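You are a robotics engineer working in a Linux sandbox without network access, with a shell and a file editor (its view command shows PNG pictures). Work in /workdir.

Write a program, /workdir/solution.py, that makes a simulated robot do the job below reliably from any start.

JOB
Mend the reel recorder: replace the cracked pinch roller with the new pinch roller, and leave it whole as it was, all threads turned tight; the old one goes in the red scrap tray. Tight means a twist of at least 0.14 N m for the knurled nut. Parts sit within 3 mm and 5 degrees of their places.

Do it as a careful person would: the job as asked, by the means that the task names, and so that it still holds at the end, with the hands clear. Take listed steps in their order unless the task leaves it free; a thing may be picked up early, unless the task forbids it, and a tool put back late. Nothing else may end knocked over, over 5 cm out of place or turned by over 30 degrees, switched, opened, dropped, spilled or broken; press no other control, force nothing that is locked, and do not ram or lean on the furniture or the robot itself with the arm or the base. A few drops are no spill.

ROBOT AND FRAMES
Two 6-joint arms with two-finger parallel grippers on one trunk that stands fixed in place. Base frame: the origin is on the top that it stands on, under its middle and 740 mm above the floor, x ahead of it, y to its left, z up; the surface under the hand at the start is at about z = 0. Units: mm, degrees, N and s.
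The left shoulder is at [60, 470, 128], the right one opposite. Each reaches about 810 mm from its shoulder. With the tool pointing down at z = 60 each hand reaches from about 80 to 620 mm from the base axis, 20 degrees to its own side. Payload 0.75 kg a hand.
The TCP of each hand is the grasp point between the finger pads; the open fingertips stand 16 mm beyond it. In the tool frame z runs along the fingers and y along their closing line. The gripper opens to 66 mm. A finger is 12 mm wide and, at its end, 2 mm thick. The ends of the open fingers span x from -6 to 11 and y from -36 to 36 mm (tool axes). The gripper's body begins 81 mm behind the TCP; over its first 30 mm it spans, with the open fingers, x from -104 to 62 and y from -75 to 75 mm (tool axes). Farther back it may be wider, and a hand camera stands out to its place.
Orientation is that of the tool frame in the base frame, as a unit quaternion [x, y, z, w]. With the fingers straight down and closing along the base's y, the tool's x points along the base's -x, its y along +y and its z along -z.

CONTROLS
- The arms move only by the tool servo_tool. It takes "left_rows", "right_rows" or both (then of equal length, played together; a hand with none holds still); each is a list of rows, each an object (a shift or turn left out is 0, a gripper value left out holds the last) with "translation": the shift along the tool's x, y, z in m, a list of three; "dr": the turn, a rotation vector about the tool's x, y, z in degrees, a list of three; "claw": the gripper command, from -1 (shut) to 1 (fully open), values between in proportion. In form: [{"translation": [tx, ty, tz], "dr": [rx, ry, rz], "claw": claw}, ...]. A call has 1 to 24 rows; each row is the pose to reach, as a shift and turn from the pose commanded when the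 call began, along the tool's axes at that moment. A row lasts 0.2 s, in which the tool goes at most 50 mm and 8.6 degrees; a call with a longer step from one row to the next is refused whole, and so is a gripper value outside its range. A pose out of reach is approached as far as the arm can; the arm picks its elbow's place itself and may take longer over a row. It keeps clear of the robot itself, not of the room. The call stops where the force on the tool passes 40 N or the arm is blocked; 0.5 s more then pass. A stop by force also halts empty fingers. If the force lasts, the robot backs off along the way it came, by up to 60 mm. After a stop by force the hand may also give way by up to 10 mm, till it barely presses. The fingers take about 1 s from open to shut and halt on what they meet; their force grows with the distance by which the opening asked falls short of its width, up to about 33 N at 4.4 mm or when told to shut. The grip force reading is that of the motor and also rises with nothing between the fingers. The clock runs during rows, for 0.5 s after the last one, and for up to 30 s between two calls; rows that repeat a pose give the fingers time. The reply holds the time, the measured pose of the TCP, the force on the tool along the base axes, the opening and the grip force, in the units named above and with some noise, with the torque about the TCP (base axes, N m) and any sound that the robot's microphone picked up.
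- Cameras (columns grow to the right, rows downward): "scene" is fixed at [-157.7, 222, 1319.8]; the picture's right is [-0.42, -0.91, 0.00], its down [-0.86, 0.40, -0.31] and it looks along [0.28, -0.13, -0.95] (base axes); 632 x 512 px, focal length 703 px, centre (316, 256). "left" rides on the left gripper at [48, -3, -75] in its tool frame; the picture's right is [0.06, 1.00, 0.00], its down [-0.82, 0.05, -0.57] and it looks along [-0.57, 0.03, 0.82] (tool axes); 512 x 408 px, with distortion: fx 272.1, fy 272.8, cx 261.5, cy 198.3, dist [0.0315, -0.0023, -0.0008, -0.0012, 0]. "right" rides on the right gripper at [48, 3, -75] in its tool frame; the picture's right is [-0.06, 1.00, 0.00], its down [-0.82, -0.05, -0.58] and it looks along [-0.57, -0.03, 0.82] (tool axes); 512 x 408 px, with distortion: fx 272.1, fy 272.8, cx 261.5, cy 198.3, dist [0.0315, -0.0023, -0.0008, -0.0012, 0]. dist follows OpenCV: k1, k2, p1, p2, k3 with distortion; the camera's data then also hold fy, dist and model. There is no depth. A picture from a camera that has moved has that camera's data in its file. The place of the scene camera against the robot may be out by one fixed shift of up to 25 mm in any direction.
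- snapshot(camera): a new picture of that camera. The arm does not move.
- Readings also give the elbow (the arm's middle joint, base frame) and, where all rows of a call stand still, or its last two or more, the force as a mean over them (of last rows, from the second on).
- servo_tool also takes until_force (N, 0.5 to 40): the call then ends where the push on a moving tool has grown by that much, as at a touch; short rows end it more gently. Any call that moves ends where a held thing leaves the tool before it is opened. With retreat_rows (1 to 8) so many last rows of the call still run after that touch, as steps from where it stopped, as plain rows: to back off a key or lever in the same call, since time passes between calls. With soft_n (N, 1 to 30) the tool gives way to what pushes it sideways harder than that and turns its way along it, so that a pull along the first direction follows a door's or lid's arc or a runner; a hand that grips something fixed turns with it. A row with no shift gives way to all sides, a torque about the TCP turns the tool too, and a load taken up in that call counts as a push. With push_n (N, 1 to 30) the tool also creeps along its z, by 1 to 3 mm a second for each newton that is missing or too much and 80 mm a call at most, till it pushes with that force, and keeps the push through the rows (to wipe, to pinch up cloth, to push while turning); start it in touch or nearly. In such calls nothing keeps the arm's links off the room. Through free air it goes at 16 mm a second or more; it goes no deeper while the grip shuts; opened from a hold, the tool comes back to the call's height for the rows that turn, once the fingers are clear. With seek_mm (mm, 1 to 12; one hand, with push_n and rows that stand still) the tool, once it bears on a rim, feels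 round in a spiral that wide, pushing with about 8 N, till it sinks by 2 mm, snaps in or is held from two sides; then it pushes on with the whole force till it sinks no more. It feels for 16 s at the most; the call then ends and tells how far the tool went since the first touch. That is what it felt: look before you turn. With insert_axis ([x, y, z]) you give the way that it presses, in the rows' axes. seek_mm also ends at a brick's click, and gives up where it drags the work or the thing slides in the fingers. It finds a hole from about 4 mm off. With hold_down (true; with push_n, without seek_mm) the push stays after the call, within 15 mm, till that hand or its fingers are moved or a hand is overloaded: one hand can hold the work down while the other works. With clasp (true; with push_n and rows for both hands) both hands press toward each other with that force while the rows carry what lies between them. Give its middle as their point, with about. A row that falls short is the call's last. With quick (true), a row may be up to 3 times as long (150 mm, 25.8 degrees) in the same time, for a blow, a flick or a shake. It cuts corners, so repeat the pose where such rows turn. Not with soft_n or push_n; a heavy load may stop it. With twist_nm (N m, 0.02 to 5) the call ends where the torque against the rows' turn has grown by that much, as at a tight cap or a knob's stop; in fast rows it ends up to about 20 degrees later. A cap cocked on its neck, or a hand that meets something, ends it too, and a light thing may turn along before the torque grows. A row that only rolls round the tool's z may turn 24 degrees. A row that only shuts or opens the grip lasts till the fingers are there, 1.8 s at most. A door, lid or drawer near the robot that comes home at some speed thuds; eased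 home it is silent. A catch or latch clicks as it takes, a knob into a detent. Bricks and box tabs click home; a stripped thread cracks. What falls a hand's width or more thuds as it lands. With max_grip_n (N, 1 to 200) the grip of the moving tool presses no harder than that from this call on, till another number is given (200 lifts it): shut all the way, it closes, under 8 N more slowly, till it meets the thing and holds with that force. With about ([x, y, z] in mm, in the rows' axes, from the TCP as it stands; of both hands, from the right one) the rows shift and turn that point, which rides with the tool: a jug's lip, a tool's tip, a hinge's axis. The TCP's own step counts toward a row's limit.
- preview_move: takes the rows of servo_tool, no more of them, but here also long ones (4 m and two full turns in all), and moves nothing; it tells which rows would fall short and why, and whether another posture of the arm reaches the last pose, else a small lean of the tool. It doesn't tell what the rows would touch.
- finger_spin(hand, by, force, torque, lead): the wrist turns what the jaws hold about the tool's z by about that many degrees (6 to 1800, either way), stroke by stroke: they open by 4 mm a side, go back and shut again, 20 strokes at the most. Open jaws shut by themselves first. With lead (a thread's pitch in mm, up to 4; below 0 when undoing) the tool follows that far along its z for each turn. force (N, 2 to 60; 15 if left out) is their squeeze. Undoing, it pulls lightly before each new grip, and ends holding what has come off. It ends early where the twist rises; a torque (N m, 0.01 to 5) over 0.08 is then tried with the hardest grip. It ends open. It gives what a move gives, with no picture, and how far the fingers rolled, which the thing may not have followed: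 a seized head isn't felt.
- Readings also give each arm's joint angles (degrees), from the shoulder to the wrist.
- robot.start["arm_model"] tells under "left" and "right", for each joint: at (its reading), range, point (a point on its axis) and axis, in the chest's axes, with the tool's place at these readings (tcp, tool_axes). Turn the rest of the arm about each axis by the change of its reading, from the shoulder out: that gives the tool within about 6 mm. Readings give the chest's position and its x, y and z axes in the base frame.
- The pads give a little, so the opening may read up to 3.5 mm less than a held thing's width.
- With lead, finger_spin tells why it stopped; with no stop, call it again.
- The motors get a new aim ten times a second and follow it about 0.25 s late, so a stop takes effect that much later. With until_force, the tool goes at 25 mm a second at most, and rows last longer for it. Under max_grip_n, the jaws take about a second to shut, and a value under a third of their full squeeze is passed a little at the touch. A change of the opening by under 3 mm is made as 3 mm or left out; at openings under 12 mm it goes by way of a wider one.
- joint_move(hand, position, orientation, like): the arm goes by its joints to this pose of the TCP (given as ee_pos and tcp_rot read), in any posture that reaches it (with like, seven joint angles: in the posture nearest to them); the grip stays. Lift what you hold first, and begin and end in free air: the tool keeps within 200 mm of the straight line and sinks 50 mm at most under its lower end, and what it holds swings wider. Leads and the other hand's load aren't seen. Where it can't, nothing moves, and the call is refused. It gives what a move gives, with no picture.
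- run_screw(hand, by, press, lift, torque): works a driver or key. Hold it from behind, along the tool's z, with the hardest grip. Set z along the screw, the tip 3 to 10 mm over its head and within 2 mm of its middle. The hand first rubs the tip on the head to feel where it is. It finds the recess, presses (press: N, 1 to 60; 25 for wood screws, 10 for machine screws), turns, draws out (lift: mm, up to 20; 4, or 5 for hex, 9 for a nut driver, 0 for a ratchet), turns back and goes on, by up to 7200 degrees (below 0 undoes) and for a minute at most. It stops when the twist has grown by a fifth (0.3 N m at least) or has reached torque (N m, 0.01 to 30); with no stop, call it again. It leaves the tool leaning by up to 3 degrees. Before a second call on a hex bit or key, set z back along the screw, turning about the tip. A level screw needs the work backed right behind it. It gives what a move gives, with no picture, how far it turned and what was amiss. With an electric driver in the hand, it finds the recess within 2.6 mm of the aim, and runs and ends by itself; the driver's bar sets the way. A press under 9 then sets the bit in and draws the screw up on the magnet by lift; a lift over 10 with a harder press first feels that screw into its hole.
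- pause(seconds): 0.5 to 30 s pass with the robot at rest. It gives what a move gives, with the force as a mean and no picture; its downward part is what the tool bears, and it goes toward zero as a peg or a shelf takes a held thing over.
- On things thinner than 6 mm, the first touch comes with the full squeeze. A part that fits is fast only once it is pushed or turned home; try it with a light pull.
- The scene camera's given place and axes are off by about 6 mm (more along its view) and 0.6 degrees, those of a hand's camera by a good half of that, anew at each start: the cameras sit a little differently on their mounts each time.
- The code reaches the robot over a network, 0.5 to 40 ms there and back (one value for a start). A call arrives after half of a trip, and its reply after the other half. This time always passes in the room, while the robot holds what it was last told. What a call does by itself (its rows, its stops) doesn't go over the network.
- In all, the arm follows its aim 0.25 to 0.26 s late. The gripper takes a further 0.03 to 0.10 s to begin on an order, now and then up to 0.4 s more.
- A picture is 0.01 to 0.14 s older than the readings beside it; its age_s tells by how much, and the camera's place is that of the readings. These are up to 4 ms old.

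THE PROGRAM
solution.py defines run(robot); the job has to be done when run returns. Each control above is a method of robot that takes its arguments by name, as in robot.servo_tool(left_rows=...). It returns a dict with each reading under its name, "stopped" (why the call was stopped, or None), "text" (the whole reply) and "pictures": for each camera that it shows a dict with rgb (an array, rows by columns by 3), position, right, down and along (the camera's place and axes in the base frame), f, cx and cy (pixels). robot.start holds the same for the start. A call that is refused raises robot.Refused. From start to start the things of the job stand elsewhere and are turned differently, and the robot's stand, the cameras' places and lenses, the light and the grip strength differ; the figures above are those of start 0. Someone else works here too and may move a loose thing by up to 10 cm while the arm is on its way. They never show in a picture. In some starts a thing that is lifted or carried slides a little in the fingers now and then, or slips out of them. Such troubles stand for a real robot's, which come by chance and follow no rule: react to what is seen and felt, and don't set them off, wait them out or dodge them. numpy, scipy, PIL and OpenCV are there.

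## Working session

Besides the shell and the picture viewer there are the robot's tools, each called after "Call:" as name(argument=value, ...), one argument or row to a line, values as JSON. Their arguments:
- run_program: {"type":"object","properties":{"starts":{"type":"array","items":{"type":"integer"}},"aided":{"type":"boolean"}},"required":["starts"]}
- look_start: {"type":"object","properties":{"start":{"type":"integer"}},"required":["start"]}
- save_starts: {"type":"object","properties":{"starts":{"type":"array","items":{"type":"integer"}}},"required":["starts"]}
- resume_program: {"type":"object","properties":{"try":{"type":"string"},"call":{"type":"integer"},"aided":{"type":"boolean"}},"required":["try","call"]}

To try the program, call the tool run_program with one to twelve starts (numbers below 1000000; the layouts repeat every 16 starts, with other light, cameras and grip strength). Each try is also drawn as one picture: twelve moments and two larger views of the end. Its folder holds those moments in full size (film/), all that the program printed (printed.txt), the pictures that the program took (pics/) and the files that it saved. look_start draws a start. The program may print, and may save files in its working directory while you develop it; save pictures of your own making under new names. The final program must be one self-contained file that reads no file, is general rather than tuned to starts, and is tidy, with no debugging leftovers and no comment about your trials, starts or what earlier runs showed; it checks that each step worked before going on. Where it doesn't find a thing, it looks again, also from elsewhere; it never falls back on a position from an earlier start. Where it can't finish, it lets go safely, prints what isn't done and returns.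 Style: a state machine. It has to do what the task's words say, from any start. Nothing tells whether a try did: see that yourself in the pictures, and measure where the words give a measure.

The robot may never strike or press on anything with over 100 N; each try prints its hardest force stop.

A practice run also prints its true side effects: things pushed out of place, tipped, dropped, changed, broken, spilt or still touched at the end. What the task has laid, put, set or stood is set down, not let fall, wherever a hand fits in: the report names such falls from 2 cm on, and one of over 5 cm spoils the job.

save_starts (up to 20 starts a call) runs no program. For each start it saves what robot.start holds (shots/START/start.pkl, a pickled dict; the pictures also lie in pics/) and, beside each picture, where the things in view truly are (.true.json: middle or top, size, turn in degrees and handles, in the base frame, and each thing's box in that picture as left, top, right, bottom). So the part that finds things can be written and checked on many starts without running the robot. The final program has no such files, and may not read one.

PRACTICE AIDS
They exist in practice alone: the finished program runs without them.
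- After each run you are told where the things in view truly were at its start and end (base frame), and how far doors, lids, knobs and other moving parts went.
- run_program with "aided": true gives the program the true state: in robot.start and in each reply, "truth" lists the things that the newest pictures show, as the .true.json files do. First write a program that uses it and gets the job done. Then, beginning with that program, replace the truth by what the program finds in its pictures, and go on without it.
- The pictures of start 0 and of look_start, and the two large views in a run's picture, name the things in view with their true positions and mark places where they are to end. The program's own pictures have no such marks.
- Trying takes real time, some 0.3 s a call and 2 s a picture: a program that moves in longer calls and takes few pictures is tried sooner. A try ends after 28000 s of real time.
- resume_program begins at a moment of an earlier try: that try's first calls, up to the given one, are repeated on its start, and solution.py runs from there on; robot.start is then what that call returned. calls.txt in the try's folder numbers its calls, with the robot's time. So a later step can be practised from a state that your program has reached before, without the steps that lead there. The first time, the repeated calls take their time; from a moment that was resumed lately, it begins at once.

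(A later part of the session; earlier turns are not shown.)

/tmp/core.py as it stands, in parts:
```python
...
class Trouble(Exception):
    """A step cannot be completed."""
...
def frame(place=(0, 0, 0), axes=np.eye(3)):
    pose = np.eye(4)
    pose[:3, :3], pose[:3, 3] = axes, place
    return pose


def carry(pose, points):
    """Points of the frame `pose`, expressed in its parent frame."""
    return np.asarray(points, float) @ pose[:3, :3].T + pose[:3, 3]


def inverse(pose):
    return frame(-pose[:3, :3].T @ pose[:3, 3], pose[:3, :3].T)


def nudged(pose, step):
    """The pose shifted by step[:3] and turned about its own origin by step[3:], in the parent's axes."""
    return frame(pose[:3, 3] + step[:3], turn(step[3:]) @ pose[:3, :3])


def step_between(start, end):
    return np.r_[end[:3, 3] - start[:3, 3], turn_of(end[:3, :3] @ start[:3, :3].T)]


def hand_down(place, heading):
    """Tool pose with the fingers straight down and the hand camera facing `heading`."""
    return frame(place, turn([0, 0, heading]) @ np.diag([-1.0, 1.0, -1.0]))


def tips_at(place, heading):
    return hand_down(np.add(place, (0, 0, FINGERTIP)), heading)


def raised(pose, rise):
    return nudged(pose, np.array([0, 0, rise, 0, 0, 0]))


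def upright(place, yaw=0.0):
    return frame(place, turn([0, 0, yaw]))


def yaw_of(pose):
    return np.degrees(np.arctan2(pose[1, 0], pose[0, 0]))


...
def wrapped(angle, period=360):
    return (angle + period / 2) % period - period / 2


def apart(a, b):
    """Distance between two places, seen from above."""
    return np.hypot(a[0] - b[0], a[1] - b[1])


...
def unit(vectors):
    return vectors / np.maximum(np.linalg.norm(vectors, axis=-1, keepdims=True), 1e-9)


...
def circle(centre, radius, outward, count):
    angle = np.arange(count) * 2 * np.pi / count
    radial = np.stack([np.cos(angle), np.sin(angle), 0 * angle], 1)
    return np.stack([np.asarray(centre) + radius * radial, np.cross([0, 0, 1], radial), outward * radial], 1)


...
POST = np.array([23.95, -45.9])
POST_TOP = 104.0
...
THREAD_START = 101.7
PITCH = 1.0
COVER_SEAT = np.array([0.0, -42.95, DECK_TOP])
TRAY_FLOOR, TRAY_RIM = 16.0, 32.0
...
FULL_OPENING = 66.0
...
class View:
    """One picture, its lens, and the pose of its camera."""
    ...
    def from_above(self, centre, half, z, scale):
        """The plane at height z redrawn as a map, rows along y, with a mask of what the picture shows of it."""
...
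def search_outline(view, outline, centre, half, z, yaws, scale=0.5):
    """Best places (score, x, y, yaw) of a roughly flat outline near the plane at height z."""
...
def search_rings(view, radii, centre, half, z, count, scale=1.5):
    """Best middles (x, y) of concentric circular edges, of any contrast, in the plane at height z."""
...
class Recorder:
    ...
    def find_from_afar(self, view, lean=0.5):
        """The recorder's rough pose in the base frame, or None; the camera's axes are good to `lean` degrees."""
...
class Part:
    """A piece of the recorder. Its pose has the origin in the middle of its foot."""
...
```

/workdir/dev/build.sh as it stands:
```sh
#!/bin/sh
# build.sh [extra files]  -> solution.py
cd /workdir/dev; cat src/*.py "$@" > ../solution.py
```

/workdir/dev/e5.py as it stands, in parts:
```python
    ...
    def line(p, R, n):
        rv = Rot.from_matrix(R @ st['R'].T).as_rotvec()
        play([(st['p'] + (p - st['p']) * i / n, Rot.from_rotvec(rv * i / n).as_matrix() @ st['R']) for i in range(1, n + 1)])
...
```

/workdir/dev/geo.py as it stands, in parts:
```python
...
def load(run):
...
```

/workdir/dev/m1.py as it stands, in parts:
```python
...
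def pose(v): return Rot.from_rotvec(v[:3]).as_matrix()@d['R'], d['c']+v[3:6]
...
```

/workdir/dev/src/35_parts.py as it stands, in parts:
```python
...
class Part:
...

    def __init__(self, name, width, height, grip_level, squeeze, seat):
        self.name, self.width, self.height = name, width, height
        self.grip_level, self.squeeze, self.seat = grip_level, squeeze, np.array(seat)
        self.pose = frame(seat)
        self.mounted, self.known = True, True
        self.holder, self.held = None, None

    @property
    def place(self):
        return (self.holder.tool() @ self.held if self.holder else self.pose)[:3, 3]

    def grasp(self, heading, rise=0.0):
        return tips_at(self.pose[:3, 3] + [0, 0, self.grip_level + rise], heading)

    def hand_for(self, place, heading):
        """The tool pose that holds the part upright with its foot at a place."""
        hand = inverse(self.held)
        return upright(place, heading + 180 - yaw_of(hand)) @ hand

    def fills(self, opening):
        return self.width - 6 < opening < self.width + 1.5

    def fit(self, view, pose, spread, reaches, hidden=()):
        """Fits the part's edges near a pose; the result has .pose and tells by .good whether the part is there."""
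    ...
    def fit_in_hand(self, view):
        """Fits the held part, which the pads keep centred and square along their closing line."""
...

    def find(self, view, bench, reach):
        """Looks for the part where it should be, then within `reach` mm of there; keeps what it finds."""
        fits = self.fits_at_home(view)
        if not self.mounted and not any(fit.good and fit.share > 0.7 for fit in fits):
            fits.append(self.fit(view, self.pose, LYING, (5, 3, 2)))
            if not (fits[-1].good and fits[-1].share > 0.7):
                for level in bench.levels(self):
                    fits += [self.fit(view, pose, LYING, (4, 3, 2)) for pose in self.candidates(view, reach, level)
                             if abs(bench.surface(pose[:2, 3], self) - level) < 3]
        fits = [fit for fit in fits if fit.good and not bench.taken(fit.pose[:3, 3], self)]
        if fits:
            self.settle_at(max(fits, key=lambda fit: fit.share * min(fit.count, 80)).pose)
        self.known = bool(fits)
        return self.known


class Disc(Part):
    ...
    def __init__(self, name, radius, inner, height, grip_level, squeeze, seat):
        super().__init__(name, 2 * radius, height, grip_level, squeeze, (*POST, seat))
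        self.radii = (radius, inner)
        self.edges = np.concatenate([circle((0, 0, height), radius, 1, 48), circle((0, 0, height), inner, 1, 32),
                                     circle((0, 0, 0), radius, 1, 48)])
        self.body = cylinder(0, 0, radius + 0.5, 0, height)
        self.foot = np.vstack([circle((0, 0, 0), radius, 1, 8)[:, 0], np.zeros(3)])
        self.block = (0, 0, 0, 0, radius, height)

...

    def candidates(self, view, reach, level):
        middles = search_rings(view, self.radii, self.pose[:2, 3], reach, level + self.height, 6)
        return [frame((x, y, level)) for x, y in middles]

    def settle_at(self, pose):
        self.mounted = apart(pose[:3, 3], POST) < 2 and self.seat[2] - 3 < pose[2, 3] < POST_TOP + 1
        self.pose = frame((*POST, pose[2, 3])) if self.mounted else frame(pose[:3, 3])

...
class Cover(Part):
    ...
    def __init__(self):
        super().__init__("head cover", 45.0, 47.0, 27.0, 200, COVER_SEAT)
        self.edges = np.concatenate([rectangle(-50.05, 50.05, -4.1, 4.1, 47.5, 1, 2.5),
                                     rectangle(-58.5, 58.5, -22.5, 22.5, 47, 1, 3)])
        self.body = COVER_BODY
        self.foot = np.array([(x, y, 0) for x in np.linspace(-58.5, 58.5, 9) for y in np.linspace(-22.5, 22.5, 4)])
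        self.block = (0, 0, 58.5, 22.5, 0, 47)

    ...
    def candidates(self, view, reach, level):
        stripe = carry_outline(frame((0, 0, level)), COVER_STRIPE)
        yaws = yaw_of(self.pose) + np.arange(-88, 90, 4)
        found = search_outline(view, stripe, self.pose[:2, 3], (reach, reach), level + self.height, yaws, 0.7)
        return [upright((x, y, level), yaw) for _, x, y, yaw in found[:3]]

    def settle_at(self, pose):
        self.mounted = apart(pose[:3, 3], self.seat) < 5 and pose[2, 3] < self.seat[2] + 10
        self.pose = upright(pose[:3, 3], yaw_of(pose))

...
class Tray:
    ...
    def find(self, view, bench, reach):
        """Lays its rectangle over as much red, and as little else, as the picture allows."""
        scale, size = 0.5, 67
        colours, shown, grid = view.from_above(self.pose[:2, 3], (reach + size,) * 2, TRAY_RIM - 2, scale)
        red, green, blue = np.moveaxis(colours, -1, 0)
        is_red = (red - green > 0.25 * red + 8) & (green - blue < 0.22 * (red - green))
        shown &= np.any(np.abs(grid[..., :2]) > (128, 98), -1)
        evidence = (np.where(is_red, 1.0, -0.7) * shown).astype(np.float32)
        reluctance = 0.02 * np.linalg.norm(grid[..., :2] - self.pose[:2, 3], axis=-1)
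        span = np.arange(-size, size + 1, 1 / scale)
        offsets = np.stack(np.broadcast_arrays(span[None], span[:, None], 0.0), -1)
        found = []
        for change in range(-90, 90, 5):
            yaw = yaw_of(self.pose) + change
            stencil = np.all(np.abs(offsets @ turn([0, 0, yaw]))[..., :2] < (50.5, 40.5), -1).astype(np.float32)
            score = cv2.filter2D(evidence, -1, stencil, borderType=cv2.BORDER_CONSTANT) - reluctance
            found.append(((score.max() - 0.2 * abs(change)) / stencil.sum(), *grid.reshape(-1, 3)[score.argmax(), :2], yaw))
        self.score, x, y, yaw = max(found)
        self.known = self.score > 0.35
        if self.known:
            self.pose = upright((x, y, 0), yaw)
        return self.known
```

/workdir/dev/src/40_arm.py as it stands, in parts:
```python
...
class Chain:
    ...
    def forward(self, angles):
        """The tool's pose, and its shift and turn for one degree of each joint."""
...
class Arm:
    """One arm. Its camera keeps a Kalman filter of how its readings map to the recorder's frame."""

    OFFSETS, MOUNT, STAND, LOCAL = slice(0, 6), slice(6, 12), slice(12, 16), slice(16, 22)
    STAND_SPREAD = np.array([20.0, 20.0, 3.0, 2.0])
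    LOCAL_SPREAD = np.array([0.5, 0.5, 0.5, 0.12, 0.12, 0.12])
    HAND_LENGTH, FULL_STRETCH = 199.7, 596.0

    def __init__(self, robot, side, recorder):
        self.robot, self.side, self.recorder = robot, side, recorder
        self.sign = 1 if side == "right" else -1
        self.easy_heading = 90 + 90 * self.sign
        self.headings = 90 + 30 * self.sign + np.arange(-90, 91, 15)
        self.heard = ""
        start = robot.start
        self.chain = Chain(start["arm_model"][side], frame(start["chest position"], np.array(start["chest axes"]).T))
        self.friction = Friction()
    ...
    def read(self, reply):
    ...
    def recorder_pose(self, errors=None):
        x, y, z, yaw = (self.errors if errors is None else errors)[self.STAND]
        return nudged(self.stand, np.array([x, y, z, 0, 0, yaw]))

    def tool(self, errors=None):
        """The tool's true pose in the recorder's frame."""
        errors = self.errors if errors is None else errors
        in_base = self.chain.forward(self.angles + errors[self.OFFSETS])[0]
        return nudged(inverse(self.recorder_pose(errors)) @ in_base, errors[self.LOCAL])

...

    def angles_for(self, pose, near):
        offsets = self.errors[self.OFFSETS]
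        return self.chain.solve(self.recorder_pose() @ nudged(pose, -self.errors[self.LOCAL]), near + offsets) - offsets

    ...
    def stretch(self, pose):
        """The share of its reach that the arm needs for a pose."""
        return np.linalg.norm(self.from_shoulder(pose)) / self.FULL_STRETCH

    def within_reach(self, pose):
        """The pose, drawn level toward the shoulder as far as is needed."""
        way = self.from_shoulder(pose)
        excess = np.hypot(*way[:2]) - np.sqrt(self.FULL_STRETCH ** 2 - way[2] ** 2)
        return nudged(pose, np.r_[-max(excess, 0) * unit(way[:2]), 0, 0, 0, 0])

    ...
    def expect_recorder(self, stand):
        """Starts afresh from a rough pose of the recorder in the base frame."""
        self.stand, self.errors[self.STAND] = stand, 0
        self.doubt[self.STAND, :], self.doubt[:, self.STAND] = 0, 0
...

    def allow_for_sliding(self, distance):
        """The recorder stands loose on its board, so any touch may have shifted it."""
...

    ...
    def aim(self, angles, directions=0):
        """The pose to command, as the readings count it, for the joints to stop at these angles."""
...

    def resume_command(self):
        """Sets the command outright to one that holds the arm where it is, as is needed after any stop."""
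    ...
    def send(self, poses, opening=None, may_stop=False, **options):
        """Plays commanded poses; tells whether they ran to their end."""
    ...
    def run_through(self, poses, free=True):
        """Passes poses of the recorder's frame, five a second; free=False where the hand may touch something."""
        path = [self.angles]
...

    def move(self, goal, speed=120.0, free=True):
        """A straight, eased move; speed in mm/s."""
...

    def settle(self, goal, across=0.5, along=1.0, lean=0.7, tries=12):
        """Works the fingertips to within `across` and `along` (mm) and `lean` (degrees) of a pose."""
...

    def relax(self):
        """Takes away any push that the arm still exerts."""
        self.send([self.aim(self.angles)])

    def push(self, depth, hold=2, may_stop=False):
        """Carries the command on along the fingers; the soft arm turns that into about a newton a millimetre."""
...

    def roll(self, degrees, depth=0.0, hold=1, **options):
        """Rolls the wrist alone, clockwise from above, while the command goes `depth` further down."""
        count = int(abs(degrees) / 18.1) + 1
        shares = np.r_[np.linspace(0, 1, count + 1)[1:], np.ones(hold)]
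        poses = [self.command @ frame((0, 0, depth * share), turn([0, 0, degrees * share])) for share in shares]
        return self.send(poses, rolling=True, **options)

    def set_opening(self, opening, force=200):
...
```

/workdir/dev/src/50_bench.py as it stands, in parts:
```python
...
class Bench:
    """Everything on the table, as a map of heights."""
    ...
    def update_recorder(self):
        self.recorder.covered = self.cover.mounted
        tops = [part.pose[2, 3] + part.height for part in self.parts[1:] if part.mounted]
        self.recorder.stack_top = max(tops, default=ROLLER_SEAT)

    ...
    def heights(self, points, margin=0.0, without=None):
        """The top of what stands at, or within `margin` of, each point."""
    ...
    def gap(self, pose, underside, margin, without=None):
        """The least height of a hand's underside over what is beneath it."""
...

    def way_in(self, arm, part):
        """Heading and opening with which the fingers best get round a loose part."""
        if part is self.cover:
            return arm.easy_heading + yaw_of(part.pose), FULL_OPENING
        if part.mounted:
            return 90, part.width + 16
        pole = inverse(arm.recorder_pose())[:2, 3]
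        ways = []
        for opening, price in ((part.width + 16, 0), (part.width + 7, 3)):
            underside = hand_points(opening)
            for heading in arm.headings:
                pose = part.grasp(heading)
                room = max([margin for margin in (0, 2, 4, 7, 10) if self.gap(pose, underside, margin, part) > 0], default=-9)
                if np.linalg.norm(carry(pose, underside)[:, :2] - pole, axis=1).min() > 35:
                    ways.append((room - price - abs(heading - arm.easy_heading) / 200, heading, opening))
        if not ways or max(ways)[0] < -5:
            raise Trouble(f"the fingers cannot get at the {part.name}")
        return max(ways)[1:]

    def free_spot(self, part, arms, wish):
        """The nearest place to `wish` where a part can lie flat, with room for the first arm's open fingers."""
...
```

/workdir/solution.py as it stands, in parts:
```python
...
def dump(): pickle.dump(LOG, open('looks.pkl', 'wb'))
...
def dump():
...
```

```bash
cd /workdir/dev; python3 - <<'E'
import re
p='src/40_arm.py'; s=open(p).read()
s=s.replace('''    HAND_LENGTH, FULL_STRETCH = 199.7, 596.0
''','''    HAND_LENGTH, FULL_STRETCH = 199.7, 596.0
    STIFFNESS = np.array([0.9, 5.7, 4.9, 0.22, 0.8, 0.22])  # N m a degree
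''')
s=s.replace('''    def angles_for(self, pose, near):''','''    def heading(self, pose):
        """The heading of a tool pose, counted so that the wrist stays within its range."""
        middle = self.headings.mean()
        return middle + wrapped(yaw_of(pose) + 180 - middle)

    def angles_for(self, pose, near):''')
s=s.replace('''    def within_reach(self, pose):''','''    def reaches(self, place, headroom):
        return self.stretch(tips_at(np.add(place, (0, 0, headroom)), 0)) < 1

    def within_reach(self, pose):''')
old=s[s.index('    def relax(self):'):s.index('    def roll(self')]
new='''    def press(self, force, hold=2, may_stop=False):
        """Commands the soft joints so far beyond where they are that the hand pushes straight down with that force."""
        give = -force * np.degrees(self.chain.forward(self.angles)[1][2]) / 1000 / self.STIFFNESS
        goal = self.aim(self.angles + give, np.clip(give / 0.2, -1, 1))
        halfway = nudged(self.command, step_between(self.command, goal) / 2)
        return self.send([halfway] + [goal] * hold, may_stop=may_stop)

    def relax(self):
        self.press(0, hold=1)

'''
s=s.replace(old,new)
open(p,'w').write(s)
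E
cat > src/00_head.py <<'E'
"""Mends the reel recorder: replaces its cracked pinch roller and puts everything back as it was.

A state machine takes off the head cover, the knurled nut and the dust washer, puts the cracked roller in the
scrap tray, and builds the recorder up again round the new roller. The arms' readings are too rough for this,
so each hand camera keeps measuring the hand against an edge model of the recorder. Units: mm, degrees, N.
"""

from collections import Counter
from enum import Enum

E
cat > src/60_hands.py <<'E'

# ---------------------------------------------------------------- handling the parts

class Hands:
    """What the two arms can do with the parts. One arm works at a time while the other is parked."""

    def __init__(self, robot, bench):
        self.bench = bench
        self.arms = [Arm(robot, side, bench.recorder) for side in ("right", "left")]
        self.arm = self.arms[0]

    # --- getting about

    def travel(self, goal):
        """Carries the hand to a pose, clear of everything on the bench but no higher than that takes."""
        arm = self.arm
        start, goal = arm.tool(), arm.within_reach(goal)
        swing = np.r_[np.zeros(5), arm.heading(goal) - arm.heading(start)]
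        step = step_between(nudged(start, swing), goal)
        shares = np.linspace(0, 1, int(max(np.linalg.norm(step[:3]) / 24, abs(swing[5]) / 5.5)) + 2)
        poses = [nudged(nudged(start, swing * share), step * share) for share in shares]
        underside, clearance = arm.underside(), 14 if arm.part else 25
        levels = np.array([pose[2, 3] for pose in poses])
        needed = levels + clearance - [self.bench.gap(pose, underside, 20) for pose in poses]
        run_up = np.maximum(np.abs(shares[:, None] - shares) * np.hypot(*step[:2]) - 24, 0)
        lifts = np.maximum(np.max(needed - run_up, axis=1) - levels, 0)
        if lifts[0] > 3:
            arm.move(raised(start, lifts[0]), 80)
        arm.run_through([raised(pose, lift) for pose, lift in zip(poses[1:], lifts[1:])])
        if lifts[-1] > 1:
            arm.move(goal, 60)

    def over_board(self):
        return tips_at((150 * self.arm.sign, -10, 170), self.arm.headings.mean())

    def park(self):
        arm = self.arm
        if arm.tool()[2, 3] < 180:
            self.travel(self.over_board())
        self.travel(inverse(arm.recorder_pose()) @ hand_down((270, -370 * arm.sign, 270), 30 * arm.sign))
        arm.parked = True

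    def use(self, arm):
        for self.arm in self.arms:
            if self.arm is not arm and not self.arm.parked:
                self.park()
        self.arm, was_parked, arm.parked = arm, arm.parked, False
        if not arm.knows_recorder:
            self.calibrate()
        elif was_parked:
            self.travel(self.over_board())
            self.look()

    # --- looking

    def look(self, at_recorder=False):
        self.bench.update_recorder()
        view = self.arm.look()
        if at_recorder and not view.located:
            self.arm.knows_recorder = False
            raise Trouble("the recorder is not where it was")
        return view

    def calibrate(self):
        """Looks at the recorder in several postures, which tells the errors of this arm's joints apart."""
        arm, located = self.arm, []
        for x, y, z, swing in ((60, -10, 234, 90), (50, -50, 194, 45), (20, -60, 174, 0), (40, -43, 164, 90)):
            self.travel(tips_at((x * arm.sign, y, z), 90 + swing * arm.sign))
            located.append(self.look().located)
        arm.knows_recorder = sum(located) >= 3
        if not arm.knows_recorder:
            raise Trouble(f"the {arm.side} camera does not find the recorder")

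    def search(self, thing):
        """Looks for a thing from one place after another, the nearest to where it was last first."""
        last = thing.pose[:2, 3].copy()
        pole = inverse(self.arm.recorder_pose())[:2, 3]
        spots = [last] + [(x, y) for x in range(-330, 331, 110) for y in range(-170, 71, 80)]
        spots = [spot for spot in spots if apart(spot, pole) > 140 and spot[1] <= 70]
        for spot in sorted(spots, key=lambda spot: apart(spot, last))[:20]:
            viewpoint = tips_at((*spot, 150), 90)
            self.use(min(self.arms, key=lambda arm: arm.stretch(viewpoint) - 0.3 * (arm is self.arm)))
            self.travel(viewpoint)
            if thing.find(self.look(), self.bench, spot, 130):
                return
        raise Trouble(f"the {thing.name} is not to be found")

    def finds(self, thing, within):
        """Looks at a thing afresh and tells whether it is still within so many mm of where it was."""
        before = thing.pose[:2, 3].copy()
        view = self.look(at_recorder=apart(before, POST) < 30)
        return thing.find(view, self.bench, before, 120) and apart(thing.pose[:2, 3], before) < within

    # --- taking

    def reach_for(self, part):
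        """Brings the open fingers round a part, looking at each stage; False if it is not where it was."""
        arm = self.arm
        heading, opening = self.bench.way_in(arm, part)
        over = float(self.bench.heights(part.place, 8)) - part.place[2] - part.grip_level
        arm.set_opening(opening)
        self.travel(part.grasp(heading, over + 40))
        if not self.finds(part, 20):
            return False
        for rise, speed, across in ((over + 8, 60, 1.5), (0, 35, 0.6)):
            arm.move(part.grasp(heading, rise), speed, free=rise > 0)
            arm.settle(part.grasp(heading, rise), across, 1.5 * across, 1.2 * across)
            if not self.finds(part, 4):
                return False
        return arm.settle(part.grasp(heading), 1.0, 1.2, 1.0, tries=6)

    def grip(self, part, squeeze):
        arm = self.arm
        arm.set_opening(0, squeeze)
        part.take_into(arm)
        if not part.fills(arm.opening):
            raise Trouble(f"the fingers did not get hold of the {part.name}")

    def pull(self, forces):
        """Pulls the held part up with one force after another; tells whether it came."""
        arm, start = self.arm, self.arm.tool()[2, 3]
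        for force in forces:
            arm.press(-force, hold=3)
            if arm.tool()[2, 3] > start + 3.5:
                arm.part.mounted = False
                return True
        return False

    def regrip_nut(self, heading, squeeze):
        """Lets go of the nut on its post, rolls the wrist to a heading and takes the nut again."""
        arm, nut = self.arm, self.bench.nut
        self.let_go()
        arm.roll(arm.heading(arm.tool()) - heading)
        if not self.finds(nut, 3) or not nut.mounted:
            raise Trouble("the nut is not on its post")
        arm.settle(nut.grasp(heading), 0.8, 1.3, 1.2)
        self.grip(nut, squeeze)
        arm.relax()

    def unscrew(self):
        """Turns the nut back, half a turn at a stroke, until it comes with a light pull."""
        arm, nut = self.arm, self.bench.nut
        for _ in range(30):
            arm.roll(-np.ptp(arm.headings), -PITCH / 2)
            if nut.place[2] > THREAD_START - 2 and self.pull([4, 4]):
                return True
            self.regrip_nut(arm.headings[0], nut.squeeze)
        return False

    def pick_up(self, part):
        """Grips a part, frees it from the recorder if it is mounted, and lifts it clear."""
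        arm = self.arm
        self.grip(part, part.squeeze)
        if part.mounted:
            arm.relax()
            came = self.unscrew() if part is self.bench.nut else self.pull([5, 5, 9, 13, 17, 21, 25, 29])
            self.after_touching()
            if not came:
                raise Trouble(f"the {part.name} does not come off")
            clear = (*part.pose[:2, 3], part.clear_level)
            arm.move(part.hand_for(clear, arm.heading(arm.tool())), 35, free=False)
        else:
            arm.move(raised(arm.tool(), 15), 40, free=False)
        self.check_hold()

    def check_hold(self):
        """Measures how the part sits in the fingers, as it may have slid."""
        part = self.arm.part
        view = self.look()
        if not part.fills(self.arm.opening):
            raise Trouble(f"the {part.name} has slipped out of the fingers")
        fit = part.fit_in_hand(view)
        if fit.good:
            part.held = inverse(view.tool) @ fit.pose

    def take(self, part, goal=None):
        """Gets a part into a hand that can bring it to `goal`, passing it across the deck if need be."""
        for _ in range(8):
            if not part.holder:
                if not part.known:
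                    self.search(part)
                self.use(min(self.arms, key=lambda arm: (not arm.reaches(part.place, 25),
                                                         goal is not None and not arm.reaches(goal, 18),
                                                         arm is not self.arm)))
                if not self.reach_for(part):
                    continue
                self.pick_up(part)
            if goal is None or self.arm.reaches(goal, 18):
                return
            both = sorted(self.arms, key=lambda arm: arm is not self.arm)
            self.set_down(self.bench.free_spot(part, both, (85 * self.arm.sign, -55)))
        raise Trouble(f"the {part.name} cannot be picked up")

    # --- putting

    def after_touching(self):
        for arm in self.arms:
            arm.allow_for_sliding(1.0)

    def let_go(self):
        arm, part = self.arm, self.arm.part
        arm.relax()
        part.leave_hand()
        arm.set_opening(min(part.width + 14, FULL_OPENING))

    def lower(self, place, heading):
        """Lowers the held part straight onto a seat, circling a little where it catches; tells whether it got there."""
        arm, part = self.arm, self.arm.part
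        drop = part.place[2] - place[2] + 1
        for level in np.linspace(part.place[2], place[2] - 1, int(drop / 9) + 2)[1:]:
            centre = np.array([*place[:2], level])
            arm.move(part.hand_for(centre, heading), 20, free=False)
            for radius in (0.8, 1.6):
                if part.place[2] > level + 2.6:
                    round_about = np.vstack([circle(centre, radius, 1, 8)[:, 0], centre])
                    arm.run_through([part.hand_for(spot, heading) for spot in round_about], free=False)
            if part.place[2] > level + 3.2:
                return False
        return True

    def set_down(self, place, heading=None):
        """Stands the held part on a flat place and looks that it stays there."""
        arm, part = self.arm, self.arm.part
        heading = arm.easy_heading if heading is None else heading
        self.travel(part.hand_for(np.add(place, (0, 0, 22)), heading))
        self.check_hold()
        just_over = part.hand_for(np.add(place, (0, 0, 6)), heading)
        arm.move(just_over, 40)
        arm.settle(just_over, 2.0, 1.5, 1.2)
        arm.move(part.hand_for(np.add(place, (0, 0, -1)), heading), 20, free=False)
        self.let_go()
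        arm.move(raised(arm.tool(), part.height + 12), 60, free=False)
        self.finds(part, 10)

    def put_aside(self, part, across, back):
        """Lays a part on the board, on the side of the arm that takes it."""
        self.take(part)
        self.set_down(self.bench.free_spot(part, [self.arm], (across * self.arm.sign, back)))

    def bring_home(self, part, rest, heading):
        """Lines the held part up over its seat and lowers it until its foot is at the level `rest`."""
        arm = self.arm
        self.travel(part.hand_for((*part.seat[:2], part.clear_level), heading))
        for _ in range(4):
            for across in (1.2, 0.4):
                self.check_hold()
                just_over = part.hand_for((*part.seat[:2], part.entry_level + 3), heading)
                arm.move(just_over, 40)
                arm.settle(just_over, across, 1.2, 1.5 * across)
            arrived = self.lower((*part.seat[:2], rest), heading)
            self.after_touching()
            if arrived:
                part.mounted = True
                return
            arm.move(part.hand_for((*part.seat[:2], part.clear_level), heading), 35, free=False)
        raise Trouble(f"the {part.name} does not go onto its seat")

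    def is_seated(self, part, tolerance):
        """Lets go of a part, draws the hand up and looks whether the part sits on its seat."""
        self.let_go()
        self.arm.move(raised(self.arm.tool(), part.clear_level - part.seat[2]), 50, free=False)
        part.known = False
        return self.finds(part, 3) and part.mounted and abs(part.place[2] - part.seat[2]) < tolerance
E
cat > src/70_job.py <<'E'

# ---------------------------------------------------------------- the job

class State(Enum):
    SURVEY = "find the recorder, the new roller and the scrap tray"
    REMOVE_COVER = "take off the head cover"
    REMOVE_NUT = "unscrew the knurled nut"
    REMOVE_WASHER = "lift off the dust washer"
    SCRAP_ROLLER = "put the cracked roller in the scrap tray"
    FIT_ROLLER = "fit the new roller"
    FIT_WASHER = "put the dust washer back"
    START_NUT = "put the knurled nut back"
    TIGHTEN_NUT = "turn the knurled nut tight"
    FIT_COVER = "snap the head cover home"
    CHECK = "check that the cracked roller lies in the tray"
    DONE = "withdraw"


class Job:
    """The state machine. Each step works from the bench as it is found, so it can be repeated after a mishap."""

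    PATIENCE = 5
    TIGHT, LEAST_TIGHT = 0.24, 0.18  # N m over the twist of free running

    def __init__(self, robot):
        self.robot = robot
        self.bench = Bench()
        self.hands = Hands(robot, self.bench)
        self.state = State.SURVEY
        self.failures = Counter()

    def run(self):
        while self.state is not State.DONE:
            try:
                self.state = getattr(self, self.state.name.lower())()
            except (Trouble, self.robot.Refused) as trouble:
                print(f"Trouble in the step '{self.state.value}': {trouble}.")
                self.failures[self.state] += 1
                self.attempt(self.recover)
                if self.failures[self.state] >= self.PATIENCE:
                    break
        self.withdraw()

    def attempt(self, action):
        try:
            action()
        except (Trouble, self.robot.Refused) as trouble:
            print(f"Further trouble: {trouble}.")

    # --- the steps

    def survey(self):
        bench, hands = self.bench, self.hands
        stand = bench.recorder.find_from_afar(View(self.robot.start["pictures"]["scene"]))
        if stand is None:
            raise Trouble("the recorder is not to be found")
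        for arm in hands.arms:
            arm.expect_recorder(stand)
            arm.resume_command()
        hands.use(hands.arms[1])
        hands.search(bench.new)
        hands.use(hands.arms[0])
        hands.search(bench.tray)
        return State.REMOVE_COVER

    def remove_cover(self):
        self.hands.put_aside(self.bench.cover, 225, 100)
        return State.REMOVE_NUT

    def remove_nut(self):
        self.hands.put_aside(self.bench.nut, 180, 35)
        return State.REMOVE_WASHER

    def remove_washer(self):
        self.hands.put_aside(self.bench.washer, 245, 35)
        return State.SCRAP_ROLLER

    def scrap_roller(self):
        hands, tray, roller = self.hands, self.bench.tray, self.bench.cracked
        for _ in range(4):
            if not tray.known:
                hands.search(tray)
            hands.take(roller, tray.middle)
            heading = hands.arm.easy_heading + wrapped(yaw_of(tray.pose) - 90 * hands.arm.sign, 180)
            hands.travel(roller.hand_for(tray.middle + [0, 0, 50], 90))
            if hands.finds(tray, 12):
                hands.set_down(tray.middle, 90)
                if roller.known and tray.holds(roller):
                    return State.CHECK if self.bench.cover.mounted else State.FIT_ROLLER
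        raise Trouble("the cracked roller is not in the tray")

    def fit_disc(self, part):
        self.hands.take(part, (*POST, POST_TOP))
        self.hands.bring_home(part, part.seat[2], 90)
        if not self.hands.is_seated(part, 2.0):
            raise Trouble(f"the {part.name} is not down on its seat")

    def fit_roller(self):
        self.fit_disc(self.bench.new)
        return State.FIT_WASHER

    def fit_washer(self):
        self.fit_disc(self.bench.washer)
        return State.START_NUT

    def start_nut(self):
        hands, nut = self.hands, self.bench.nut
        hands.take(nut, (*POST, POST_TOP))
        hands.bring_home(nut, THREAD_START, hands.arm.headings[-1])
        hands.arm.press(2)
        hands.arm.roll(np.ptp(hands.arm.headings), PITCH / 2, twist_nm=0.12, may_stop=True)
        return State.TIGHTEN_NUT

    def tighten_nut(self):
        hands, nut = self.hands, self.bench.nut
        arm, running = hands.arm, [0.06]
        for _ in range(30):
            hands.regrip_nut(arm.headings[-1], 22)
            if arm.roll(np.ptp(arm.headings), PITCH / 2, twist_nm=0.12, may_stop=True):
                running.append(arm.twist)
                continue
            hands.regrip_nut(arm.headings.mean(), nut.squeeze)
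            twists = []
            while len(twists) < 12 and max(twists, default=0) < self.TIGHT:
                arm.roll(2, hold=2)
                twists.append(arm.twist - np.median(running))
            print("twists", np.round(twists, 2), np.round(running, 2))
            if max(twists) >= self.LEAST_TIGHT:
                hands.after_touching()
                if not hands.is_seated(nut, 1.5):
                    raise Trouble("the nut binds before it is down")
                return State.FIT_COVER
        raise Trouble("the nut does not come tight")

    def fit_cover(self):
        hands, cover = self.hands, self.bench.cover
        hands.take(cover, cover.seat + [0, 0, 60])
        arm = hands.arm
        hands.bring_home(cover, cover.seat[2] + 1, arm.easy_heading)
        arm.heard = ""
        for force in range(4, 33, 4):
            arm.press(force, hold=3, may_stop=True)
            if "snap" in arm.heard:
                break
        hands.after_touching()
        if not hands.is_seated(cover, 2.0) or "snap" not in arm.heard:
            raise Trouble("the head cover has not snapped home")
        return State.CHECK

    def check(self):
        tray, roller = self.bench.tray, self.bench.cracked
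        self.hands.search(tray)
        self.hands.search(roller)
        return State.DONE if tray.holds(roller) else State.SCRAP_ROLLER

    # --- mishaps and the end

    def recover(self):
        """Frees the hand of a part that is lost or fast on the recorder, and draws it up."""
        hands, arm = self.hands, self.hands.arm
        part = arm.part
        if part and (part.mounted or not part.fills(arm.opening)):
            hands.let_go()
            part.known = False
        hands.after_touching()
        arm.move(raised(arm.tool(), np.clip(165 - arm.tool()[2, 3], 0, 150)), 50, free=False)

    def withdraw(self):
        hands = self.hands
        if hands.arm.part:
            self.attempt(lambda: hands.put_aside(hands.arm.part, 200, 40))
        self.attempt(hands.park)
        left = [state.value for state in list(State)[list(State).index(self.state):-1]]
        print("Not done: " + "; ".join(left) + "." if left else "The recorder is mended.")


def run(robot):
    Job(robot).run()
E
python3 - <<'E'
p='src/35_parts.py'; s=open(p).read()
s=s.replace('''    def __init__(self, name, width, height, grip_level, squeeze, seat):
        self.name, self.width, self.height = name, width, height
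        self.grip_level, self.squeeze, self.seat = grip_level, squeeze, np.array(seat)
''','''    def __init__(self, name, width, height, grip_level, squeeze, seat, entry_level):
        self.name, self.width, self.height = name, width, height
        self.grip_level, self.squeeze, self.seat = grip_level, squeeze, np.array(seat)
        self.entry_level, self.clear_level = entry_level, max(entry_level, POST_TOP) + 14
''')
s=s.replace('''    def fills(self, opening):''','''    def take_into(self, arm):
        """Notes the part as held; the pads centre and square it along their closing line."""
        in_hand = inverse(arm.tool()) @ self.pose
        up, across = unit(in_hand[:3, 2] * (1, 0, 1)), (0, np.copysign(1, in_hand[1, 1]), 0)
        self.held = frame(in_hand[:3, 3] * (1, 0, 1), np.column_stack([np.cross(across, up), across, up]))
        self.holder, arm.part = arm, self

    def leave_hand(self):
        self.settle_at(self.holder.tool() @ self.held)
        self.holder.part = self.holder = None

    def fills(self, opening):''')
s=s.replace('''    def find(self, view, bench, reach):
        """Looks for the part where it should be, then within `reach` mm of there; keeps what it finds."""''','''    def find(self, view, bench, centre, reach):
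        """Looks for the part where it should be, then within `reach` mm of `centre`; keeps what it finds."""''')
s=s.replace("self.candidates(view, reach, level)","self.candidates(view, centre, reach, level)")
s=s.replace("def candidates(self, view, reach, level):","def candidates(self, view, centre, reach, level):")
s=s.replace("search_rings(view, self.radii, self.pose[:2, 3], reach,","search_rings(view, self.radii, centre, reach,")
s=s.replace("search_outline(view, stripe, self.pose[:2, 3], (reach, reach)","search_outline(view, stripe, np.asarray(centre), (reach, reach)")
s=s.replace("grip_level, squeeze, (*POST, seat))","grip_level, squeeze, (*POST, seat), POST_TOP)")
s=s.replace("200, COVER_SEAT)","200, COVER_SEAT, 72.7)")
s=s.replace('''    def find(self, view, bench, reach):
        """Lays its''','''    @property
    def middle(self):
        return np.array([*self.pose[:2, 3], TRAY_FLOOR])

    def holds(self, part):
        return bool(np.all(np.abs(carry(inverse(self.pose), part.place) - (0, 0, TRAY_FLOOR)) < (42, 32, 6)))

    def find(self, view, bench, centre, reach):
        """Lays its''')
s=s.replace("view.from_above(self.pose[:2, 3], (reach + size,) * 2","view.from_above(centre, (reach + size,) * 2")
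open(p,'w').write(s)
p='src/50_bench.py'; s=open(p).read()
s=s.replace('''        if part.mounted:
            return 90, part.width + 16''','''        if part.mounted:
            return arm.headings[0] if part is self.nut else 90, part.width + 16''')
s=s.replace("tops = [part.pose[2, 3] + part.height for part in self.parts[1:] if part.mounted]","tops = [part.place[2] + part.height for part in self.parts[1:] if part.mounted]")
open(p,'w').write(s)
E
```

```text
(no output)
```

```bash
cd /workdir/dev; python3 - <<'E'
p='src/60_hands.py'; s=open(p).read()
old=s[s.index("    def use(self, arm):"):s.index("    # --- looking")]
new='''    def use(self, arm):
        if arm is not self.arm and not self.arm.parked:
            self.park()
        self.arm, was_parked, arm.parked = arm, arm.parked, False
        if not arm.knows_recorder:
            self.calibrate()
        elif was_parked:
            self.travel(self.over_board())
            self.look()

'''
s=s.replace(old,new); open(p,'w').write(s)
E
mv hooks.py hooks_old.py; cat > hooks.py <<'E'

# ================= dev hooks
import pickle, time, io, traceback
np.set_printoptions(suppress=True, linewidth=220, precision=1)
LOG, CK, EVENTS = [], {}, []
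JOB = [None]
DETAIL = True
class Tap:
    def __init__(s, robot): s.r = robot; s.start = robot.start; s.Refused = robot.Refused; s.n = 0; s.last = None; s.truth = robot.start.get('truth'); s.t = 0; s.rec = None; s.peak = 0
    def __getattr__(s, name):
        def call(**kw):
            r = getattr(s.r, name)(**kw); s.n += 1
            if name == 'snapshot': s.last = r; s.truth = r.get('truth', s.truth)
            s.t = r.get('time_s', s.t)
            keys = ('stops so far', 'time_s', 'left_', 'right_', 'chest', 'left joints', 'right joints')
            t = [l[:170] for l in r['text'].split('\n') if l and not l.startswith(keys) and 'torque grew' not in l]
            if t and name != 'snapshot' and not t[0].startswith(('went by its joints', 'moved by')): print(f'  #{s.n} TEXT', t)
            return r
        return call
def true_of(name):
    robot = JOB[0].robot
    if not robot.truth: return None
    T = {t['name']: t for t in robot.truth if 'centre' in t}
    if 'reel recorder' in T: robot.rec = T['reel recorder']
    if name not in T or robot.rec is None: return None
    rec = robot.rec
    return carry(inverse(upright((*rec['centre'][:2], 0), rec['yaw'])), T[name]['centre']), T[name].get('tilt'), wrapped(T[name].get('yaw', 0) - rec['yaw'])
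def versus(part, pose):
    t = true_of(part.name)
    if t is None: return ''
    mid = carry(pose, (0, 0, getattr(part, 'height', 44) / 2))
    return f'err {mid - t[0]} tilt {t[1]}'
_look = Arm.look
def look(self):
    before = self.tool()
    v = _look(self); r = self.robot; v.n = r.n
    d = step_between(before, self.tool())
    if not v.located or (np.abs(d[:3]).max() > 1.5 and self.knows_recorder): print(f'  #{r.n} look {self.side[0]} n={v.fit.count} share={v.fit.share:.2f} ok={v.located} d={d}')
    b = JOB[0].bench
    LOG.append(dict(n=r.n, side=self.side, pic=r.last['pictures'][self.side], pose=v.pose, tool=v.tool, opening=self.opening, blind=np.packbits(v.blind), fingers=np.packbits(v.fingers), located=v.located,
        covered=self.recorder.covered, stack_top=self.recorder.stack_top, truth=r.last.get('truth'), rec=r.rec, stand=self.recorder_pose(), tag=JOB[0].state.name, count=v.fit.count, share=v.fit.share,
        parts={p.name: dict(pose=p.pose, mounted=p.mounted, known=p.known, held=p.held if p.holder else None) for p in b.parts}, tray=(b.tray.pose, b.tray.known), calls=[]))
    return v
Arm.look = look
_fit = Part.fit
FITS = []
def fit(self, *a, **k):
    f = _fit(self, *a, **k); FITS.append(f); return f
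Part.fit = fit
def wrap_find(cls):
    _find = cls.find
    def find(self, view, bench, centre, reach):
        FITS.clear(); t0 = time.process_time()
        ok = _find(self, view, bench, centre, reach)
        LOG[-1]['calls'].append(('find', self.name, np.array(centre), reach, ok, self.pose))
        best = max(FITS, key=lambda f: (f.good, f.share * min(f.count, 80))) if FITS else None
        q = f'n={best.count} s={best.share:.2f} fits={len(FITS)}' if best else f'score={getattr(self, "score", 0):.2f}'
        bad = not ok or (best is not None and (best.share < 0.7 or len(FITS) > 10))
        if DETAIL or bad: print(f'  #{view.n} find {self.name[:7]} {"ok" if ok else "NO"} {self.pose[:3, 3]} {q} {versus(self, self.pose)} cpu {time.process_time() - t0:.1f}')
        return ok
    cls.find = find
wrap_find(Part); wrap_find(Tray)
_fih = Part.fit_in_hand
def fih(self, view):
    FITS.clear(); f = _fih(self, view)
    LOG[-1]['calls'].append(('hand', self.name, f.good, f.pose))
    d = step_between(self.held, inverse(view.tool) @ f.pose)
    if DETAIL or not f.good or np.abs(d).max() > 1.5: print(f'  #{view.n} hand {self.name[:7]} {"ok" if f.good else "NO"} d={d} n={f.count} s={f.share:.2f} fits={len(FITS)} {versus(self, f.pose)} open {self.holder.opening}')
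    return f
Part.fit_in_hand = fih
_settle = Arm.settle
def settle(self, goal, *a, **k):
    n = self.robot.n; ok = _settle(self, goal, *a, **k)
    EVENTS.append(('settle', self.side, a, self.robot.n - n, ok))
    if not ok or self.robot.n - n > 6: print(f'  #{self.robot.n} settle {self.side[0]} {a} tries {self.robot.n - n} ok={ok} miss {step_between(self.tool(), goal)} stretch {self.stretch(goal):.2f}')
    return ok
Arm.settle = settle
_press = Arm.press
def press(self, force, *a, **k):
    before = self.tool(); ok = _press(self, force, *a, **k)
    if force and DETAIL: print(f'  #{self.robot.n} press {force} moved {step_between(before, self.tool())[:3]} F {self.reply[self.side + "_wrist_force"]}')
    return ok
Arm.press = press
_lower = Hands.lower
def lower(self, place, heading):
    n = self.arm.robot.n; ok = _lower(self, place, heading)
    print(f'  #{self.arm.robot.n} lower {self.arm.part.name[:7]} ok={ok} calls {self.arm.robot.n - n} off {self.arm.part.place - place}')
    return ok
Hands.lower = lower
def ckpt(job):
    robot = job.robot
    class P(pickle.Pickler):
        def persistent_id(s, o):
            if o is robot: return 'robot'
            if isinstance(o, type) and globals().get(o.__name__) is o and o.__module__ == Arm.__module__: return o.__name__
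            if isinstance(o, State): return 'State.' + o.name
    f = io.BytesIO(); P(f).dump(job); CK[robot.n] = f.getvalue()
def restore(robot, run, n):
    class U(pickle.Unpickler):
        def persistent_load(s, k): return robot if k == 'robot' else State[k[6:]] if k.startswith('State.') else globals()[k]
    robot.n = n
    return U(io.BytesIO(pickle.load(open('/workdir/runs/%s/ckpt.pkl' % run, 'rb'))[n])).load()
def wrap_step(name):
    f = getattr(Job, name)
    def step(self):
        ckpt(self); print(f'#{self.robot.n} t={self.robot.t} {name}')
        return f(self)
    setattr(Job, name, step)
for _s in list(State)[:-1]: wrap_step(_s.name.lower())
RESUME = None
def run(robot):
    robot = Tap(robot)
    job = JOB[0] = restore(robot, *RESUME) if RESUME else Job(robot)
    try: job.run()
    except Exception: traceback.print_exc(file=__import__('sys').stdout)
    finally:
        s = [e[3] for e in EVENTS if e[0] == 'settle']
        print(f'END calls {robot.n} t={robot.t} looks {len(LOG)} settle tries mean {np.mean(s or [0]):.1f} cpu {time.process_time():.0f}')
        pickle.dump(LOG, open('looks.pkl', 'wb')); pickle.dump(CK, open('ckpt.pkl', 'wb'))
E
./build.sh hooks.py; cd ..; python3 -c "import solution"; df -h /workdir | tail -1
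```

```text
/dev/vda        252G  2.7G   79G   4% /
```

Call:
run_program(
  starts=[0],
  aided=true,
)

```text
start 0: the program ran to its end; ended at 274 s after 200 calls; force stops 0; side effects: none; picture: runs/020_start0/film.png
truly, at the start (base frame, mm): reel recorder middle [207.0, 6.0, 58.0], turned -98.0 degrees; new pinch roller middle [177.0, 202.0, 19.0], turned -98.0 degrees; head cover middle [165.0, 12.0, 90.0], turned -98.0 degrees; red scrap tray top [135.0, -206.0, 16.0], turned -98.0 degrees; recorder leaflet middle [553.0, 101.0, 133.0], turned -90.0 degrees; recorder project board middle [225.0, 4.0, 6.0], turned -98.0 degrees; red scrap tray middle [135.0, -206.0, 22.0], turned -98.0 degrees
truly, at the end (base frame, mm): reel recorder middle [207.0, 6.0, 58.0], turned -98.0 degrees; new pinch roller middle [177.0, 202.0, 19.0], turned -98.0 degrees; dust washer middle [146.0, -65.0, 70.0], turned -8.0 degrees; knurled nut middle [151.0, -99.0, 72.0], turned -121.0 degrees; head cover middle [275.0, -228.0, 36.0], turned -98.0 degrees; cracked pinch roller middle [159.0, -11.0, 81.0], turned -98.0 degrees; red scrap tray top [135.0, -206.0, 16.0], turned -98.0 degrees; red scrap tray middle [135.0, -206.0, 22.0], turned -98.0 degrees; orange t-shirt middle [420.0, 544.0, 39.0], its own corners (two of the hem, then the upper outer ends) [[415.0, 463.0, 6.0], [397.0, 539.0, 5.0], [518.0, 560.0, 5.0], [347.0, 483.0, 7.0]], the middle of its top edge [473.0, 636.0, 6.0], 17% lying open; wash tub middle [430.0, 535.0, 43.0], turned -90.0 degrees; recorder leaflet middle [553.0, 101.0, 133.0], turned -90.0 degrees
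 moved [-0.   0.2  0.2] F [-0.3, -0.2, -16.0]
  #140 press -4 moved [0. 0. 0.] F [0.5, -0.9, -15.9]
  #144 find knurled ok [ 23.9 -45.9 100.9] n=81 s=0.83 fits=1 err [-0.7  0.1  0.4] tilt 0 cpu 0.0
  #148 press -4 moved [0.1 0.1 0.2] F [-1.3, -7.8, -12.6]
  #149 press -4 moved [-0.1 -0.  -0. ] F [-0.9, -7.8, -12.5]
  #153 find knurled ok [ 23.9 -45.9 101.4] n=76 s=0.78 fits=1 err [-0.7  0.1 -0.1] tilt 0 cpu 0.0
  #157 press -4 moved [-1.9  0.1  5.1] F [2.5, 6.1, -3.3]
  #159 hand knurled ok d=[-1.2 -0.1  1.3 -0.  -1.9 -0. ] n=52 s=0.68 fits=1 err [-0.4 -0.9 -0.8] tilt 1 open 22.0
  #161 hand knurled ok d=[-0.2 -0.   0.2  0.  -0.7  0. ] n=58 s=0.76 fits=1 err [-1.3 -0.6 -1.1] tilt 1 open 22.0
  #167 find knurled ok [111.  -40.9  65.4] n=71 s=0.73 fits=1 err [-0.8 -0.1 -1.1] tilt 0 cpu 0.0
#167 t=225.8 remove_washer
  #171 find dust wa ok [ 23.9 -45.9  87.7] n=57 s=0.86 fits=1 err [-0.6 -0.9  0.7] tilt 0 cpu 0.0
  #173 find dust wa ok [ 23.9 -45.9  87.9] n=48 s=0.73 fits=1 err [-0.6 -0.9  0.9] tilt 0 cpu 0.0
  #176 find dust wa ok [ 23.9 -45.9  87.5] n=58 s=0.87 fits=1 err [-0.6 -0.9  0.5] tilt 0 cpu 0.0
  #179 press -5 moved [ 0.  -0.1  1.5] F [0.4, -1.1, -2.5]
  #180 press -5 moved [0.1 0.2 0.4] F [0.0, -3.3, -8.1]
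  #181 press -9 moved [-0.3 -0.   2.3] F [0.0, -3.6, -8.5]
  #183 hand dust wa ok d=[-1.1 -0.   0.4  0.   1.  -0. ] n=65 s=0.83 fits=1 err [ 0.1  0.9 -0.3] tilt 0 open 20.1
Trouble in the step 'lift off the dust washer': there is no free place for the dust washer.
#184 t=246.4 remove_washer
Trouble in the step 'lift off the dust washer': there is no free place for the dust washer.
#185 t=248.5 remove_washer
Trouble in the step 'lift off the dust washer': there is no free place for the dust washer.
#186 t=250.7 remove_washer
Trouble in the step 'lift off the dust washer': there is no free place for the dust washer.
#187 t=252.8 remove_washer
Trouble in the step 'lift off the dust washer': there is no free place for the dust washer.
  #191 hand dust wa ok d=[ 0.1  0.  -0.2 -0.   0.1  0. ] n=64 s=0.82 fits=1 err [-0.4 -0.2  0.2] tilt 1 open 20.1
  #197 find dust wa ok [ 79.2 -50.7  66.2] n=88 s=0.90 fits=1 err [ 0.4 -0.1  0.2] tilt 0 cpu 0.0
Not done: lift off the dust washer; put the cracked roller in the scrap tray; fit the new roller; put the dust washer back; put the knurled nut back; turn the knurled nut tight; snap the head cover home; check that the cracked roller lies in the tray.
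END calls 200 t=273.7 looks 42 settle tries mean 0.4 cpu 15
```

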